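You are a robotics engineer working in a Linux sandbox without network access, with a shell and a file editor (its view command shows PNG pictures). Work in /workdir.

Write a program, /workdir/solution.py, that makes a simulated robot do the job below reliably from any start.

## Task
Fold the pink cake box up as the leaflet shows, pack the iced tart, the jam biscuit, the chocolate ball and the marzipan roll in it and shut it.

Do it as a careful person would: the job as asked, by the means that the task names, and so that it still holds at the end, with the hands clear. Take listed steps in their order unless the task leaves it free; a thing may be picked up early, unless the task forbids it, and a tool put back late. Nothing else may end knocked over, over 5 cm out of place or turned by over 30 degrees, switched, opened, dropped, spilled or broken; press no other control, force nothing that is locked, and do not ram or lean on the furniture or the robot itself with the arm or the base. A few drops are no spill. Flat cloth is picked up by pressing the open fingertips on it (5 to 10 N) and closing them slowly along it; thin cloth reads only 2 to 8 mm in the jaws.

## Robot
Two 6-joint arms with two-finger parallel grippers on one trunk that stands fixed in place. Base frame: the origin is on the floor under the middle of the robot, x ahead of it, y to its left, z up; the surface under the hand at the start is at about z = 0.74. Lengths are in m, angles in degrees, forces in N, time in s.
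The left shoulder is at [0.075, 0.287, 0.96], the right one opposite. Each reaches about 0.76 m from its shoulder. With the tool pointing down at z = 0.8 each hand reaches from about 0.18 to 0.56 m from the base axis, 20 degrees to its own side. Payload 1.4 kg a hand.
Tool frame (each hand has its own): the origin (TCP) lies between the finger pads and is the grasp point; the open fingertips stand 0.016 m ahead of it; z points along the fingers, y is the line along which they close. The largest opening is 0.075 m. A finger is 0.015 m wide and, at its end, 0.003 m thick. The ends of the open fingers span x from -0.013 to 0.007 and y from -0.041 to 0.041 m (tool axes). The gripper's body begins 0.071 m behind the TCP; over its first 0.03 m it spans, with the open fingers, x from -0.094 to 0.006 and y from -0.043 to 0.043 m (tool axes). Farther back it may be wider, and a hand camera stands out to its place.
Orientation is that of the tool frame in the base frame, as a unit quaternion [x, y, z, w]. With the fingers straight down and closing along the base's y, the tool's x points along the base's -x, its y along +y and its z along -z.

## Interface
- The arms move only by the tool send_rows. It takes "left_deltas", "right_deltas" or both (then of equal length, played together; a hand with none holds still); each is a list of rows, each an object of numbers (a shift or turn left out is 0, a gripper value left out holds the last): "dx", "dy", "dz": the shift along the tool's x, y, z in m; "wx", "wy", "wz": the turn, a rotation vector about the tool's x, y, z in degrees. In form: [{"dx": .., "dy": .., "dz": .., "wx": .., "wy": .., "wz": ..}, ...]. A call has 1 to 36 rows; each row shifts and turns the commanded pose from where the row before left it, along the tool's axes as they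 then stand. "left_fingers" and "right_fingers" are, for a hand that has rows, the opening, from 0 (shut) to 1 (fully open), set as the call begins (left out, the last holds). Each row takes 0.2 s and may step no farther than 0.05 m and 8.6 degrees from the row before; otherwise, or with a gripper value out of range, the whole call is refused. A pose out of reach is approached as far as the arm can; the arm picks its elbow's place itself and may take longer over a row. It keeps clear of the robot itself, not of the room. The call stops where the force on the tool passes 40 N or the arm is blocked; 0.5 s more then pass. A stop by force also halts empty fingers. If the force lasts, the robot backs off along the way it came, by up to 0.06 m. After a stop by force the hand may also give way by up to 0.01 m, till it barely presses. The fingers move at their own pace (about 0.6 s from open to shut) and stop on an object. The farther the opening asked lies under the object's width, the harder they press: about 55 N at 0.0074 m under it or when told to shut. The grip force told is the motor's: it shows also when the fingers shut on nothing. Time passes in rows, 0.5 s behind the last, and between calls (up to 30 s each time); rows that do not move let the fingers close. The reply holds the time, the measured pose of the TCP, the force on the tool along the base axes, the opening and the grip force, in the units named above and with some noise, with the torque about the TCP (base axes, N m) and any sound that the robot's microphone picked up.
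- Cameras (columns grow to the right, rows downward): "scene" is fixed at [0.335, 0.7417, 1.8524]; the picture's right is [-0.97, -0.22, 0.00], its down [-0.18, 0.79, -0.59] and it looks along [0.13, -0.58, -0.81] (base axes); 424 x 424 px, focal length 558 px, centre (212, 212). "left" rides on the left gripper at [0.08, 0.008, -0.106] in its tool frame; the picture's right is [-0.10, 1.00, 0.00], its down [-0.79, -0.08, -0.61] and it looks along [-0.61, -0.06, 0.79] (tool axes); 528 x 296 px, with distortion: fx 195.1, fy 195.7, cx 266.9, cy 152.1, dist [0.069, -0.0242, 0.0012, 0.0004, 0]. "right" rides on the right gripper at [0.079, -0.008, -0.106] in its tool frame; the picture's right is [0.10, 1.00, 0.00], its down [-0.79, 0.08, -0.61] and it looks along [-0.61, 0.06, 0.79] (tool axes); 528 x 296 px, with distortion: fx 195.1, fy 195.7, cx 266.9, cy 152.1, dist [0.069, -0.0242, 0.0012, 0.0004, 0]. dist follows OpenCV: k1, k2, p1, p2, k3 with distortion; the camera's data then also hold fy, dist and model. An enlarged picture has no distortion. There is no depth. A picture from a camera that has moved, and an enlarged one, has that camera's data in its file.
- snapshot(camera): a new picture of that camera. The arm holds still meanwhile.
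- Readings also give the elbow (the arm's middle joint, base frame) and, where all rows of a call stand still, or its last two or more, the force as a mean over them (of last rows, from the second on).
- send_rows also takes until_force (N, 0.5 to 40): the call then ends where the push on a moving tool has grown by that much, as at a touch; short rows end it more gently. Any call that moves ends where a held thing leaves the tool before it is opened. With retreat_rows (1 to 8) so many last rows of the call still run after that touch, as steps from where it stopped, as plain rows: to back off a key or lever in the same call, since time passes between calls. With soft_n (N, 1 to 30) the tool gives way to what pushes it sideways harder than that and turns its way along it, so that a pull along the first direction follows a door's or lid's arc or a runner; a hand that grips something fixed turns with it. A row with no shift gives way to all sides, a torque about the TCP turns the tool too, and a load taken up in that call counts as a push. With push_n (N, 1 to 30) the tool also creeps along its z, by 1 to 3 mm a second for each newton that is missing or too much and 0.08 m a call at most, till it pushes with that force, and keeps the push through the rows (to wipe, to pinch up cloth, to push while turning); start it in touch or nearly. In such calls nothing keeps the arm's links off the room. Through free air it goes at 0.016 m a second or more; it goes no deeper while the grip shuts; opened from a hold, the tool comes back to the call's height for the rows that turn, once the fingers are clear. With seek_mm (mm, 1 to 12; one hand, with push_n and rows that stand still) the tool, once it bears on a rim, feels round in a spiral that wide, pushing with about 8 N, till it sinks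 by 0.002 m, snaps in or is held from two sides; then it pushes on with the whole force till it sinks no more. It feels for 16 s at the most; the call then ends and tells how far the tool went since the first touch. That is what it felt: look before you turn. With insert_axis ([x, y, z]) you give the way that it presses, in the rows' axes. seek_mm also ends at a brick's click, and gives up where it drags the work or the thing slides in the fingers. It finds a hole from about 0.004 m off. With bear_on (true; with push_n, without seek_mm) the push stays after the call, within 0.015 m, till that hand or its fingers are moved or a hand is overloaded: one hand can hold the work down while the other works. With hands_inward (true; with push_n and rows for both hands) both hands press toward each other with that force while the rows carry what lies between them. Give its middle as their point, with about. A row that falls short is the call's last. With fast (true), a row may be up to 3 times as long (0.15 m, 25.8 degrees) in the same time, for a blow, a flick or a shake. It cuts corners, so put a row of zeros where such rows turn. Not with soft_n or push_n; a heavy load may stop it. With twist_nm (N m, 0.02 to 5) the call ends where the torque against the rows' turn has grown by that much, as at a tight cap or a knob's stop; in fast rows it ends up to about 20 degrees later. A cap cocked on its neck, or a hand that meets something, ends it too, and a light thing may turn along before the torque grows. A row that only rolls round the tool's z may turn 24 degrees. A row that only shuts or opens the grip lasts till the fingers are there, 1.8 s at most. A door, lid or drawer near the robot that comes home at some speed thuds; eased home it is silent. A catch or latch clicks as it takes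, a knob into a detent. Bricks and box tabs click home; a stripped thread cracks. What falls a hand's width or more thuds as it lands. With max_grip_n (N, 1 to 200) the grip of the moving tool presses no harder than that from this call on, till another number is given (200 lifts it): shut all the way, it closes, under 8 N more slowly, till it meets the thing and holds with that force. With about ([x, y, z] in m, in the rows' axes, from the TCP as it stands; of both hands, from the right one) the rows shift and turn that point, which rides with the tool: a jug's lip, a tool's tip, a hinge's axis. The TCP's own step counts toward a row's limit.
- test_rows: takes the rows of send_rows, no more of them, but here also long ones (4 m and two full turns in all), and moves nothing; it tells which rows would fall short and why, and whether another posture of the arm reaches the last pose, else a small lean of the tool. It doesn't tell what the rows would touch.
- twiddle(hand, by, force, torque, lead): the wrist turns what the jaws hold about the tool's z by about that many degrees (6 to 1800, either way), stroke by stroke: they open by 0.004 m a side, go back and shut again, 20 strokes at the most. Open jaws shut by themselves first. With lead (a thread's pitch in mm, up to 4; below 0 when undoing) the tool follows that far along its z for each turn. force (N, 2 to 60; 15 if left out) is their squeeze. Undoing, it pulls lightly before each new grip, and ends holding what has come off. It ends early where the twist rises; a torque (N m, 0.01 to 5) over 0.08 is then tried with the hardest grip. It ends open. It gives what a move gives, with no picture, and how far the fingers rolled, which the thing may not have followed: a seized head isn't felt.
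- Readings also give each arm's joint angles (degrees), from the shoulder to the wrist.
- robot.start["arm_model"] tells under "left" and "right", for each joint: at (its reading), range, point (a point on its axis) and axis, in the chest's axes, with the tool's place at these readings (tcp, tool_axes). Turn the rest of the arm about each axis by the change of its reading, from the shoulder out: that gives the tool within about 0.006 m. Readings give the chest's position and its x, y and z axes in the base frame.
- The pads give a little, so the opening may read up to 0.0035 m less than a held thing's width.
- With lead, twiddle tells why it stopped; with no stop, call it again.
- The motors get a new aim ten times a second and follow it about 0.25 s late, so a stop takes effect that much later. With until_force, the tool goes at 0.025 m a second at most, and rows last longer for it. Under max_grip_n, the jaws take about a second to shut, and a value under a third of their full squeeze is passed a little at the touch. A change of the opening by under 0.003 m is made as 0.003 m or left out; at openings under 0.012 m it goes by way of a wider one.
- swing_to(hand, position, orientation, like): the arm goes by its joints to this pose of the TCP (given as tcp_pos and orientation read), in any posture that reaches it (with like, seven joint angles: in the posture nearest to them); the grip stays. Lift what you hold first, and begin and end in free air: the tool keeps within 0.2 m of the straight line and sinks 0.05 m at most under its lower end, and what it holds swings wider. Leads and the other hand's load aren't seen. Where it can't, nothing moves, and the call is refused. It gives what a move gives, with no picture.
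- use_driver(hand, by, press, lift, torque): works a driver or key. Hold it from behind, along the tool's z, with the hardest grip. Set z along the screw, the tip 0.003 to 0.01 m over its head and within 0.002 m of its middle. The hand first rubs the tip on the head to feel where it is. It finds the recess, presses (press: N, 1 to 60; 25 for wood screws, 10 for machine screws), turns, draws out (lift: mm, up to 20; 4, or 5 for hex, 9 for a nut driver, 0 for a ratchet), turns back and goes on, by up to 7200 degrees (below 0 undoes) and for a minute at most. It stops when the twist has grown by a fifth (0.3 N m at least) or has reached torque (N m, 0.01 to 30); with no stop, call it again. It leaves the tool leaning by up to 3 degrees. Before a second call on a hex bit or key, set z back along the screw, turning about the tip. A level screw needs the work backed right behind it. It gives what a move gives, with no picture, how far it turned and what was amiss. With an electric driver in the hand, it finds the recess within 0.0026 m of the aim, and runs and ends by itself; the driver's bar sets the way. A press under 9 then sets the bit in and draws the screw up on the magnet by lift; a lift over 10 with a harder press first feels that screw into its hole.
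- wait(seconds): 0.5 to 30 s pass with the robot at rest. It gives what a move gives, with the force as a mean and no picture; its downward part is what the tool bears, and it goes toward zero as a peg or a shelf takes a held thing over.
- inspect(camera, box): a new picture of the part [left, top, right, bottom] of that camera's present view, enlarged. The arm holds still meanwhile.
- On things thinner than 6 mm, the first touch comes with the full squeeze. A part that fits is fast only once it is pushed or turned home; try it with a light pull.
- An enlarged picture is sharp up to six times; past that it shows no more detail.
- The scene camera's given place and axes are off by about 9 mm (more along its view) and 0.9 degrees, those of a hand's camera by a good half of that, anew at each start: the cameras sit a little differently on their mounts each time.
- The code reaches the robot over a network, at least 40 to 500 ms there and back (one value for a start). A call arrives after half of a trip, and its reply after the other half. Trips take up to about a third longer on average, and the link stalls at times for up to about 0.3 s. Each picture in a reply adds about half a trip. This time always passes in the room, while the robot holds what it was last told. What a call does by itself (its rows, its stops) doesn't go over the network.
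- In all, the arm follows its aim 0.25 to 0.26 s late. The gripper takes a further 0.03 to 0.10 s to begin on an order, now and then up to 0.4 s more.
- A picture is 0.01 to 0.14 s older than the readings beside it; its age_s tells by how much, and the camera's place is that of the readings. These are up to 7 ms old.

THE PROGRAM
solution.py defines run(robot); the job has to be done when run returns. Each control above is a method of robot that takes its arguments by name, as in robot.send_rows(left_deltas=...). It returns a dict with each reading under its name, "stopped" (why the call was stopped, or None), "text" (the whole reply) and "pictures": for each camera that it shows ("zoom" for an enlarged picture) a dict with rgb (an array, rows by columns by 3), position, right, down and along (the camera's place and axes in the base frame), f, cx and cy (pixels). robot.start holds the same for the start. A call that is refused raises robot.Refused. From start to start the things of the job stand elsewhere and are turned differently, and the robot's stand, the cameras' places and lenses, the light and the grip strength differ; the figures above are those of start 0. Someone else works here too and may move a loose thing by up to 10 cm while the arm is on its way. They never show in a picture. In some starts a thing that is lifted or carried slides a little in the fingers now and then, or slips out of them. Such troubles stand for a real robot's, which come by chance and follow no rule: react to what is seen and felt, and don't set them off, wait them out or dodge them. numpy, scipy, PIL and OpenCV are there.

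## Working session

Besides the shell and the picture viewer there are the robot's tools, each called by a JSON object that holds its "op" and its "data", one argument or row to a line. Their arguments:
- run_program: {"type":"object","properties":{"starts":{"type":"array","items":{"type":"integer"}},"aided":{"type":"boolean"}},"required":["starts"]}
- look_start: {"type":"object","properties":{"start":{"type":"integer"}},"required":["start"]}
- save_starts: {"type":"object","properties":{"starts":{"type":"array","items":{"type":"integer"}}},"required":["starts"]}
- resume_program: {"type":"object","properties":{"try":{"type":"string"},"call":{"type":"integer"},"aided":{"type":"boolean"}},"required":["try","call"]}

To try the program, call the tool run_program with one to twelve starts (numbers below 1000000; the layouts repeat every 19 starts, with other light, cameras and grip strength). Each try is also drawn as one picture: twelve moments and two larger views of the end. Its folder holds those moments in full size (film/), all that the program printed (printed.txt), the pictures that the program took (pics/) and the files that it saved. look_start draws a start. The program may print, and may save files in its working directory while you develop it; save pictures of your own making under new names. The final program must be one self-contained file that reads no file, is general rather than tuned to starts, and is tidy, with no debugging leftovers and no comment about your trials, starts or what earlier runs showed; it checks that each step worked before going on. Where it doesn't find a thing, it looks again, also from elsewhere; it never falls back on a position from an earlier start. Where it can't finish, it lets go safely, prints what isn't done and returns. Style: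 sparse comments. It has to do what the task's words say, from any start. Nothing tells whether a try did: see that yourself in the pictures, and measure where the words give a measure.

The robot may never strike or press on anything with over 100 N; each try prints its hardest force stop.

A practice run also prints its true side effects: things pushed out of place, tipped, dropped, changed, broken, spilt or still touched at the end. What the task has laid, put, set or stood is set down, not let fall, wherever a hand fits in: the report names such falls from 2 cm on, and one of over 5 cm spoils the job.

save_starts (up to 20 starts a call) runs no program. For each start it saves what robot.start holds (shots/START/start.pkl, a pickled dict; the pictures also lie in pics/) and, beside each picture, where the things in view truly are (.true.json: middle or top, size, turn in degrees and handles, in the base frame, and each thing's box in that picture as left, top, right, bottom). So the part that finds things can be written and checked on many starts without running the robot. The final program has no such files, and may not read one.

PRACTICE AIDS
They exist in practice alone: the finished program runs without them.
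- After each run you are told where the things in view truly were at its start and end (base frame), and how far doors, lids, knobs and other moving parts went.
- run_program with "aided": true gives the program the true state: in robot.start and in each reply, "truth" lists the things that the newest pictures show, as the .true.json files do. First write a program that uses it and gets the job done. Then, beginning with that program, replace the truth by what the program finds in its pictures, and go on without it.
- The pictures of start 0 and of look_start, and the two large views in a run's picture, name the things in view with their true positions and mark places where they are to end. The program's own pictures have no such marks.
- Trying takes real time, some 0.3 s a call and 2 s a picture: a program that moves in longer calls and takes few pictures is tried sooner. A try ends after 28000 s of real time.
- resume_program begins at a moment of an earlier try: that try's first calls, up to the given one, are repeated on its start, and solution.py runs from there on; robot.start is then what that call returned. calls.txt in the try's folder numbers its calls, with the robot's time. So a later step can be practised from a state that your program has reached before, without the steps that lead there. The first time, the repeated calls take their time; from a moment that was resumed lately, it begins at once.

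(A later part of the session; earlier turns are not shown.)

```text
truly, at the start (base frame, m): pink cake box middle [0.386, 0.184, 0.741], turned -56.0 degrees; iced tart middle [0.561, -0.219, 0.756], turned 177.0 degrees; pink cake box inside top [0.389, 0.186, 0.742], turned -56.0 degrees; jam biscuit middle [0.465, -0.213, 0.756], turned 177.0 degrees; chocolate ball middle [0.568, -0.099, 0.759], turned 177.0 degrees; marzipan roll middle [0.472, -0.093, 0.756], turned -177.0 degrees; pink cake box front wall middle [0.316, 0.138, 0.741], turned to 0.0 degrees (shut 90.0, open 0.0); pink cake box left outer wall middle [0.321, 0.282, 0.741], turned to -0.0 degrees (shut 90.0, open 0.0); pink cake box left front ear middle [0.254, 0.233, 0.741], turned to -0.0 degrees (shut 90.0, open 0.0); pink cake box back wall middle [0.456, 0.231, 0.741], turned to -0.0 degrees (shut 90.0, open 0.0); pink cake box left wall top middle [0.306, 0.305, 0.741], turned to 0.0 degrees (shut 90.0, open 0.0); pink cake box right outer wall middle [0.451, 0.087, 0.741], turned to -0.0 degrees (shut 90.0, open 0.0); pink cake box right front ear middle [0.38, 0.043, 0.741], turned to -0.0 degrees (shut 90.0, open 0.0); pink cake box left back ear middle [0.392, 0.325, 0.741], turned to 0.0 degrees (shut 90.0, open 0.0); pink cake box left inner wall middle [0.29, 0.328, 0.741], turned to 0.0 degrees (shut 90.0, open 0.0); pink cake box right wall top middle [0.466, 0.063, 0.741], turned to 0.0 degrees (shut 90.0, open 0.0)
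truly, at the end (base frame, m): pink cake box left wall top middle [0.381, 0.201, 0.793], turned to 88.5 degrees (shut 90.0, open 0.0); pink cake box left outer wall middle [0.38, 0.203, 0.767], turned to 89.5 degrees (shut 90.0, open 0.0); cake sheet middle [0.517, -0.156, 0.744], turned 177.0 degrees; pink cake box lid middle [0.418, 0.12, 0.791], turned to 90.8 degrees (shut 90.0, open 0.0); pink cake box right wall top middle [0.456, 0.04, 0.793], turned to 89.9 degrees (shut 90.0, open 0.0); pink cake box tuck flap middle [0.37, 0.097, 0.766], turned to 96.7 degrees (shut 90.0, open 0.0); pink cake box front wall middle [0.365, 0.095, 0.767], turned to 89.2 degrees (shut 90.0, open 0.0); pink cake box right outer wall middle [0.457, 0.037, 0.767], turned to 89.5 degrees (shut 90.0, open 0.0); pink cake box right lid wing middle [0.451, 0.046, 0.771], turned to 93.8 degrees (shut 90.0, open 0.0); pink cake box right inner wall middle [0.455, 0.042, 0.767], turned to 89.3 degrees (shut 90.0, open 0.0)
truly, parts that move: pink cake box front wall turns from 90 (shut) to 0 (open) degrees: 0 at the start, 0 to 144.6 on the way, 89.2 at the end; pink cake box left outer wall turns from 90 (shut) to 0 (open) degrees: -0 at the start, -0 to 90.4 on the way, 89.5 at the end; pink cake box left front ear turns from 90 (shut) to 0 (open) degrees: -0 at the start, -8 to 147.3 on the way, 89.5 at the end; pink cake box back wall turns from 90 (shut) to 0 (open) degrees: -0 at the start, -0.1 to 145.2 on the way, 91.5 at the end; pink cake box left wall top turns from 90 (shut) to 0 (open) degrees: 0 at the start, -0.2 to 103.4 on the way, 88.5 at the end; pink cake box right outer wall turns from 90 (shut) to 0 (open) degrees: -0 at the start, -0.1 to 90.5 on the way, 89.5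 at the end; pink cake box right front ear turns from 90 (shut) to 0 (open) degrees: -0 at the start, -8 to 143.1 on the way, 89.5 at the end; pink cake box left back ear turns from 90 (shut) to 0 (open) degrees: 0 at the start, -17 to 145.8 on the way, 89.5 at the end

start 78914: the program ran to its end; ended at 916 s after 501 calls; force stops 0; side effects: none; picture: runs/137_start78914/film.png
truly, at the start (base frame, m): pink cake box middle [0.316, 0.155, 0.741], turned -111.0 degrees; iced tart middle [0.373, -0.206, 0.756], turned -88.0 degrees; pink cake box inside top [0.32, 0.153, 0.742], turned -111.0 degrees; jam biscuit middle [0.376, -0.302, 0.756], turned -88.0 degrees; chocolate ball middle [0.253, -0.209, 0.759], turned -88.0 degrees; marzipan roll middle [0.256, -0.305, 0.756], turned -82.0 degrees; pink cake box right outer wall middle [0.273, 0.046, 0.741], turned to -0.0 degrees (shut 90.0, open 0.0); pink cake box right wall top middle [0.263, 0.019, 0.741], turned to 0.0 degrees (shut 90.0, open 0.0); pink cake box right inner wall middle [0.253, -0.007, 0.741], turned to 0.0 degrees (shut 90.0, open 0.0); pink cake box right back ear middle [0.351, 0.018, 0.741], turned to 0.0 degrees (shut 90.0, open 0.0); pink cake box right front ear middle [0.197, 0.079, 0.741], turned to -0.0 degrees (shut 90.0, open 0.0); pink cake box back wall middle [0.395, 0.124, 0.741], turned to -0.0 degrees (shut 90.0, open 0.0); pink cake box front wall middle [0.238, 0.185, 0.741], turned to 0.0 degrees (shut 90.0, open 0.0); pink cake box right lid wing middle [0.437, -0.003, 0.741], turned to 0.0 degrees (shut 90.0, open 0.0); cake sheet middle [0.314, -0.255, 0.744], turned -88.0 degrees; pink cake box lid middle [0.472, 0.093, 0.741], turned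 to -0.0 degrees (shut 90.0, open 0.0)
truly, at the end (base frame, m): cake sheet middle [0.314, -0.255, 0.744], turned -88.0 degrees; pink cake box left wall top middle [0.386, 0.21, 0.793], turned to 89.5 degrees (shut 90.0, open 0.0); pink cake box left outer wall middle [0.385, 0.212, 0.767], turned to 89.5 degrees (shut 90.0, open 0.0); pink cake box left lid wing middle [0.386, 0.204, 0.771], turned to 88.8 degrees (shut 90.0, open 0.0); pink cake box lid middle [0.42, 0.129, 0.791], turned to 90.7 degrees (shut 90.0, open 0.0); pink cake box tuck flap middle [0.37, 0.107, 0.766], turned to 94.1 degrees (shut 90.0, open 0.0); pink cake box front wall middle [0.367, 0.105, 0.767], turned to 89.1 degrees (shut 90.0, open 0.0); pink cake box right wall top middle [0.456, 0.047, 0.793], turned to 92.0 degrees (shut 90.0, open 0.0); pink cake box right outer wall middle [0.457, 0.045, 0.767], turned to 89.5 degrees (shut 90.0, open 0.0); pink cake box right lid wing middle [0.452, 0.052, 0.771], turned to 88.8 degrees (shut 90.0, open 0.0); pink cake box right inner wall middle [0.455, 0.05, 0.767], turned to 87.2 degrees (shut 90.0, open 0.0)
truly, parts that move: pink cake box right outer wall turns from 90 (shut) to 0 (open) degrees: -0 at the start, -0 to 90.5 on the way, 89.5 at the end; pink cake box right wall top turns from 90 (shut) to 0 (open) degrees: 0 at the start, 0 to 103.6 on the way, 92 at the end; pink cake box right inner wall turns from 90 (shut) to 0 (open) degrees: 0 at the start, 0 to 107.9 on the way, 87.2 at the end; pink cake box right back ear turns from 90 (shut) to 0 (open) degrees: 0 at the start, -6.3 to 146.5 on the way, 89.5 at the end; pink cake box right front ear turns from 90 (shut) to 0 (open) degrees: -0 at the start, -9.2 to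 148.9 on the way, 89.5 at the end; pink cake box back wall turns from 90 (shut) to 0 (open) degrees: -0 at the start, -0.2 to 140.6 on the way, 91.5 at the end; pink cake box front wall turns from 90 (shut) to 0 (open) degrees: 0 at the start, 0 to 145.2 on the way, 89.1 at the end; pink cake box right lid wing turns from 90 (shut) to 0 (open) degrees: 0 at the start, 0 to 148.9 on the way, 88.8 at the end

start 79110: the program ran to its end; ended at 1066 s after 515 calls; force stops 1, the hardest at 40 N; side effects: none; picture: runs/137_start79110/film.png
truly, at the start (base frame, m): pink cake box middle [0.364, 0.221, 0.741], turned -141.0 degrees; iced tart middle [0.468, -0.179, 0.756], turned -45.0 degrees; pink cake box inside top [0.366, 0.217, 0.742], turned -141.0 degrees; jam biscuit middle [0.536, -0.247, 0.756], turned -45.0 degrees; chocolate ball middle [0.384, -0.265, 0.759], turned -45.0 degrees; marzipan roll middle [0.452, -0.332, 0.756], turned -39.0 degrees; pink cake box right inner wall middle [0.23, 0.111, 0.741], turned to 0.0 degrees (shut 90.0, open 0.0); pink cake box right back ear middle [0.328, 0.084, 0.741], turned to 0.0 degrees (shut 90.0, open 0.0); pink cake box right wall top middle [0.251, 0.128, 0.741], turned to 0.0 degrees (shut 90.0, open 0.0); pink cake box right outer wall middle [0.273, 0.146, 0.741], turned to -0.0 degrees (shut 90.0, open 0.0); pink cake box right lid wing middle [0.393, 0.024, 0.741], turned to 0.0 degrees (shut 90.0, open 0.0); pink cake box right front ear middle [0.223, 0.212, 0.741], turned to -0.0 degrees (shut 90.0, open 0.0); pink cake box back wall middle [0.417, 0.155, 0.741], turned to -0.0 degrees (shut 90.0, open 0.0); cake sheet middle [0.46, -0.256, 0.744], turned -45.0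 degrees; pink cake box lid middle [0.47, 0.091, 0.741], turned to 0.0 degrees (shut 90.0, open 0.0); pink cake box front wall middle [0.31, 0.286, 0.741], turned to 0.0 degrees (shut 90.0, open 0.0)
truly, at the end (base frame, m): cake sheet middle [0.46, -0.256, 0.744], turned -45.0 degrees; pink cake box left wall top middle [0.381, 0.2, 0.793], turned to 88.9 degrees (shut 90.0, open 0.0); pink cake box left outer wall middle [0.38, 0.202, 0.767], turned to 89.5 degrees (shut 90.0, open 0.0); pink cake box lid middle [0.418, 0.12, 0.791], turned to 90.6 degrees (shut 90.0, open 0.0); pink cake box right wall top middle [0.456, 0.04, 0.793], turned to 88.1 degrees (shut 90.0, open 0.0); pink cake box tuck flap middle [0.367, 0.096, 0.766], turned to 91.3 degrees (shut 90.0, open 0.0); pink cake box front wall middle [0.365, 0.095, 0.767], turned to 89.0 degrees (shut 90.0, open 0.0); pink cake box right outer wall middle [0.457, 0.037, 0.767], turned to 89.5 degrees (shut 90.0, open 0.0); pink cake box right lid wing middle [0.452, 0.044, 0.772], turned to 88.8 degrees (shut 90.0, open 0.0); pink cake box right inner wall middle [0.454, 0.042, 0.768], turned to 91.1 degrees (shut 90.0, open 0.0)
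truly, parts that move: pink cake box right inner wall turns from 90 (shut) to 0 (open) degrees: 0 at the start, -0.3 to 109.8 on the way, 91.1 at the end; pink cake box right back ear turns from 90 (shut) to 0 (open) degrees: 0 at the start, -6.8 to 153.1 on the way, 89.5 at the end; pink cake box right wall top turns from 90 (shut) to 0 (open) degrees: 0 at the start, -0.4 to 100.6 on the way, 88.1 at the end; pink cake box right outer wall turns from 90 (shut) to 0 (open) degrees: -0 at the start, -0 to 90.4 on the way, 89.5 at the end; pink cake box right lid wing turns from 90 (shut) to 0 (open) degrees: 0 at the start, 0 to 147.3 on the way, 88.8 at the end; pink cake box right front ear turns from 90 (shut) to 0 (open) degrees: -0 at the start, -8.3 to 149.8 on the way, 89.5 at the end; pink cake box back wall turns from 90 (shut) to 0 (open) degrees: -0 at the start, -0.2 to 140.9 on the way, 91.5 at the end; pink cake box lid turns from 90 (shut) to 0 (open) degrees: 0 at the start, -74.6 to 90.6 on the way, 90.6 at the end
```

```bash
cd /workdir && cat runs/137_*/printed.txt | sort | uniq -c; python3 - <<'E'
import glob,json,os,cv2,numpy as np
ims=[]
for run in sorted(glob.glob('runs/137_*')):
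    pics=sorted((int(os.path.basename(p).split('_')[0]),os.path.basename(p)[:-5].split('_')[1],p) for p in glob.glob(run+'/pics/*.json'))
    seq=[(n,c,p) for n,c,p in pics if c in('left','right')]
    # the longest stretch of right-hand pictures is the packing
    best=cur=[]
    for x in seq:
        cur=cur+[x] if x[1]=='right' else []
        if len(cur)>len(best): best=cur
    im=cv2.imread(best[-1][2][:-4]+'png')[20:260,104:424]
    im=cv2.resize(np.uint8(255*(im/255.)**0.7),None,fx=1.25,fy=1.25,interpolation=cv2.INTER_CUBIC)
    cv2.putText(im,f'{run[-5:]} pic {best[-1][0]} ({len(best)})',(3,294),0,0.5,(0,255,255),1); ims.append(im)
cv2.imwrite('m.png',np.vstack([np.hstack(ims[i:i+4]) for i in range(0,12,4)]))
E
```

```text
(no output)
```

View /workdir/m.png

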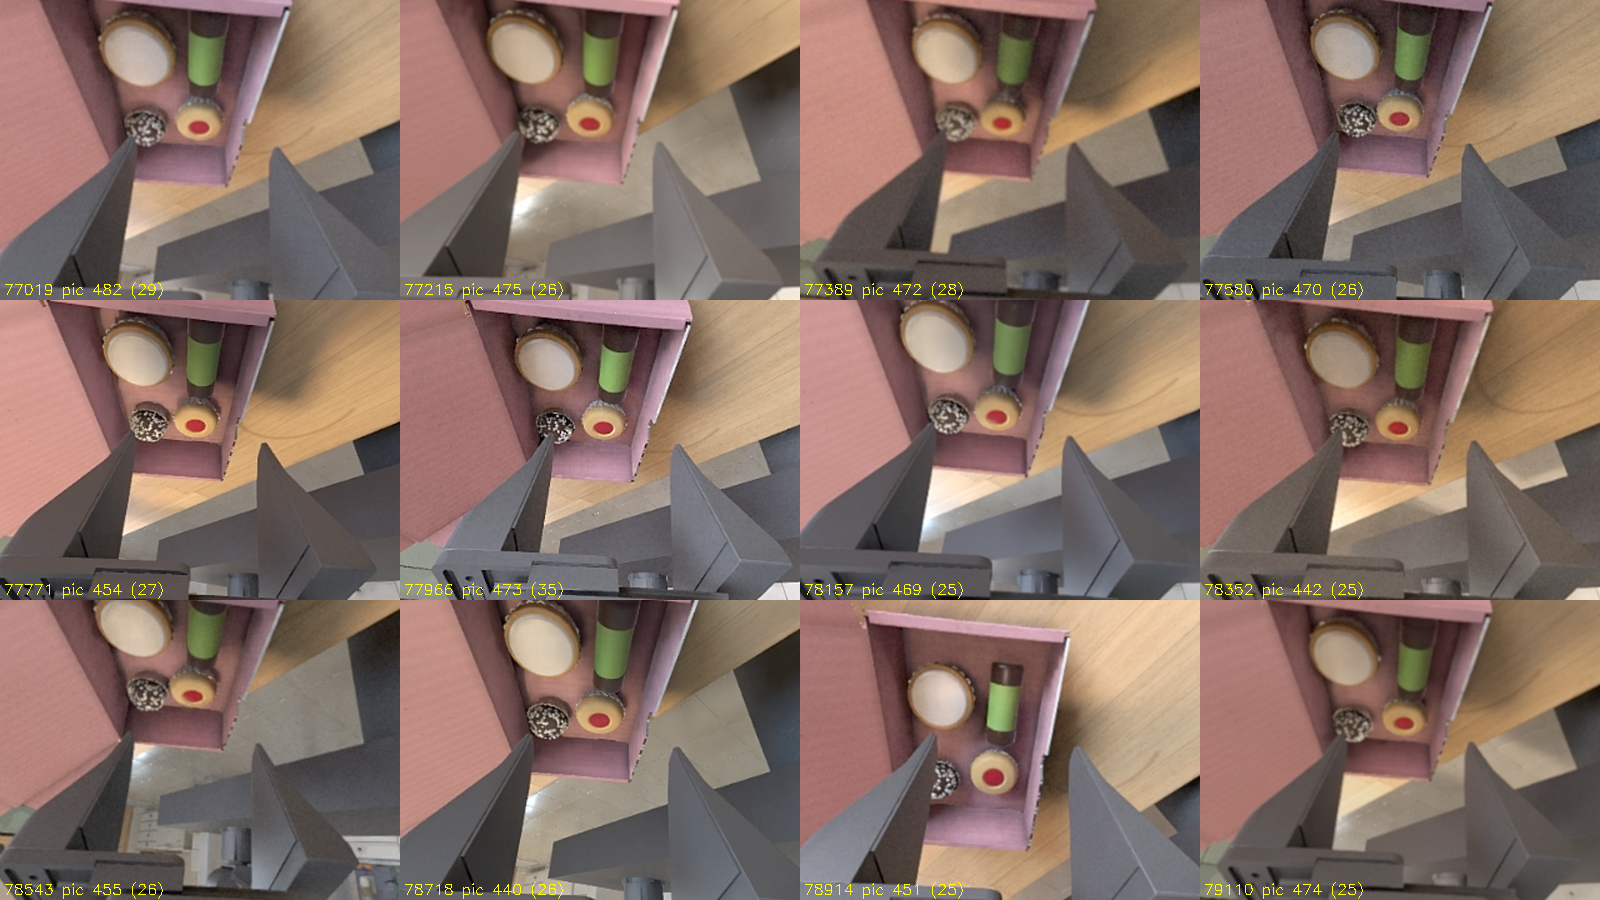

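```bash
cd /workdir && cmp solution.py runs/137_start79110/solution.py && echo same; python3 - <<'E'
import glob,os,cv2,numpy as np
ims=[]
for run in sorted(glob.glob('runs/137_*')):
    p=max(glob.glob(run+'/pics/*.png'),key=lambda p:int(os.path.basename(p).split('_')[0]))
    im=cv2.resize(cv2.imread(p)[30:170,170:356],(400,300),interpolation=cv2.INTER_CUBIC)
    cv2.putText(im,f'{run[-5:]} {os.path.basename(p)}',(3,294),0,0.5,(0,255,255),1); ims.append(im)
cv2.imwrite('m.png',np.vstack([np.hstack(ims[i:i+4]) for i in range(0,12,4)]))
E
```

```text
same
```

View /workdir/m.png

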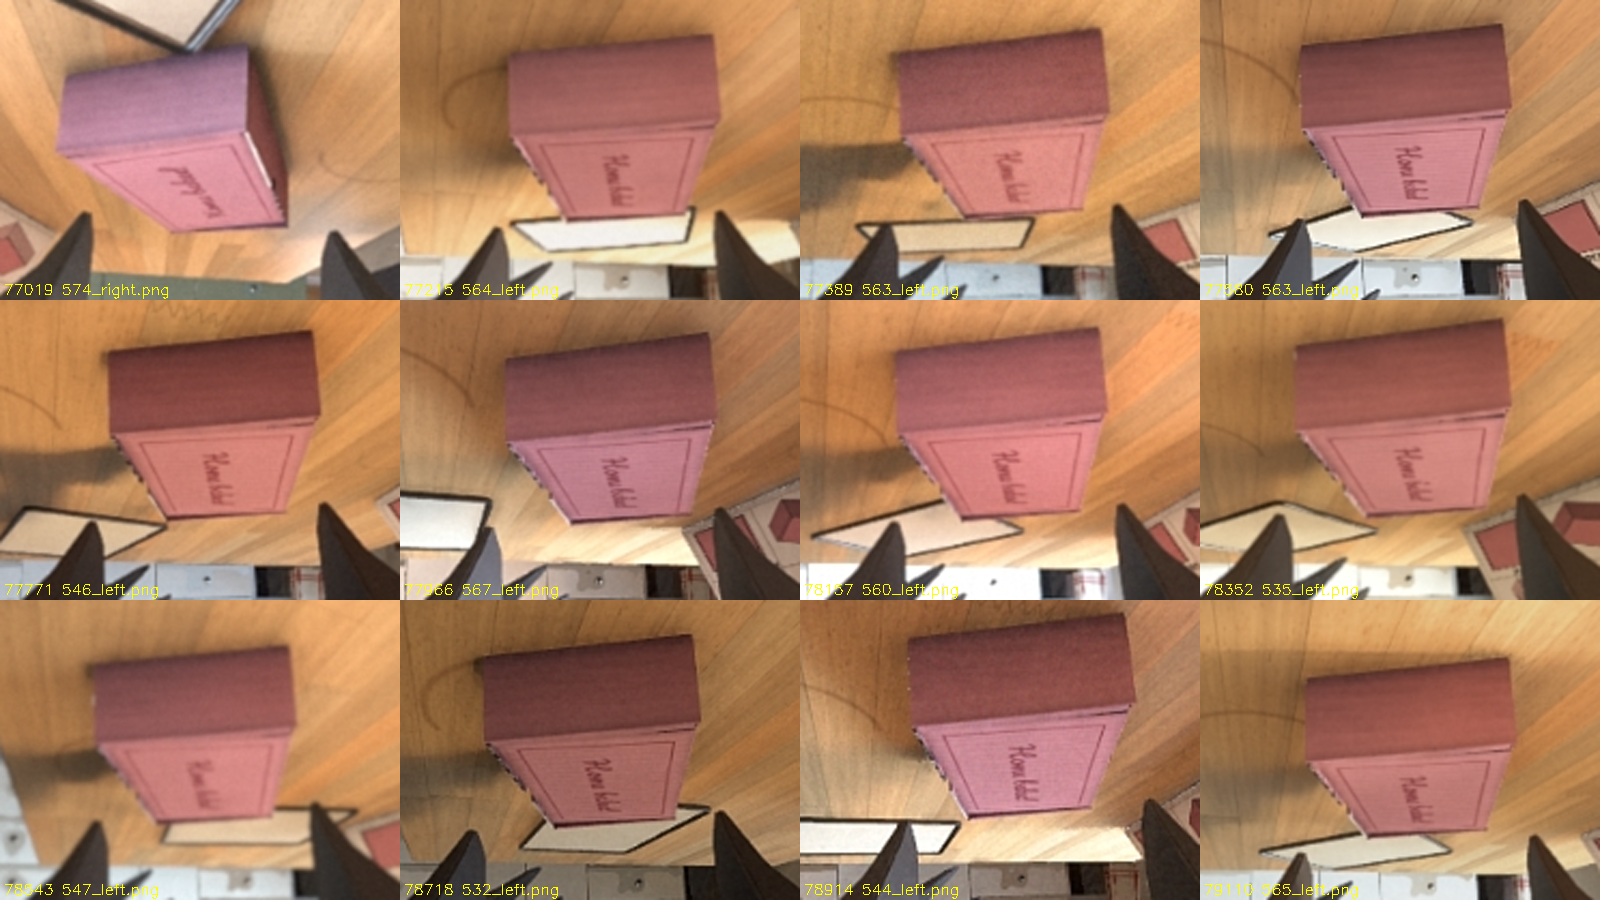

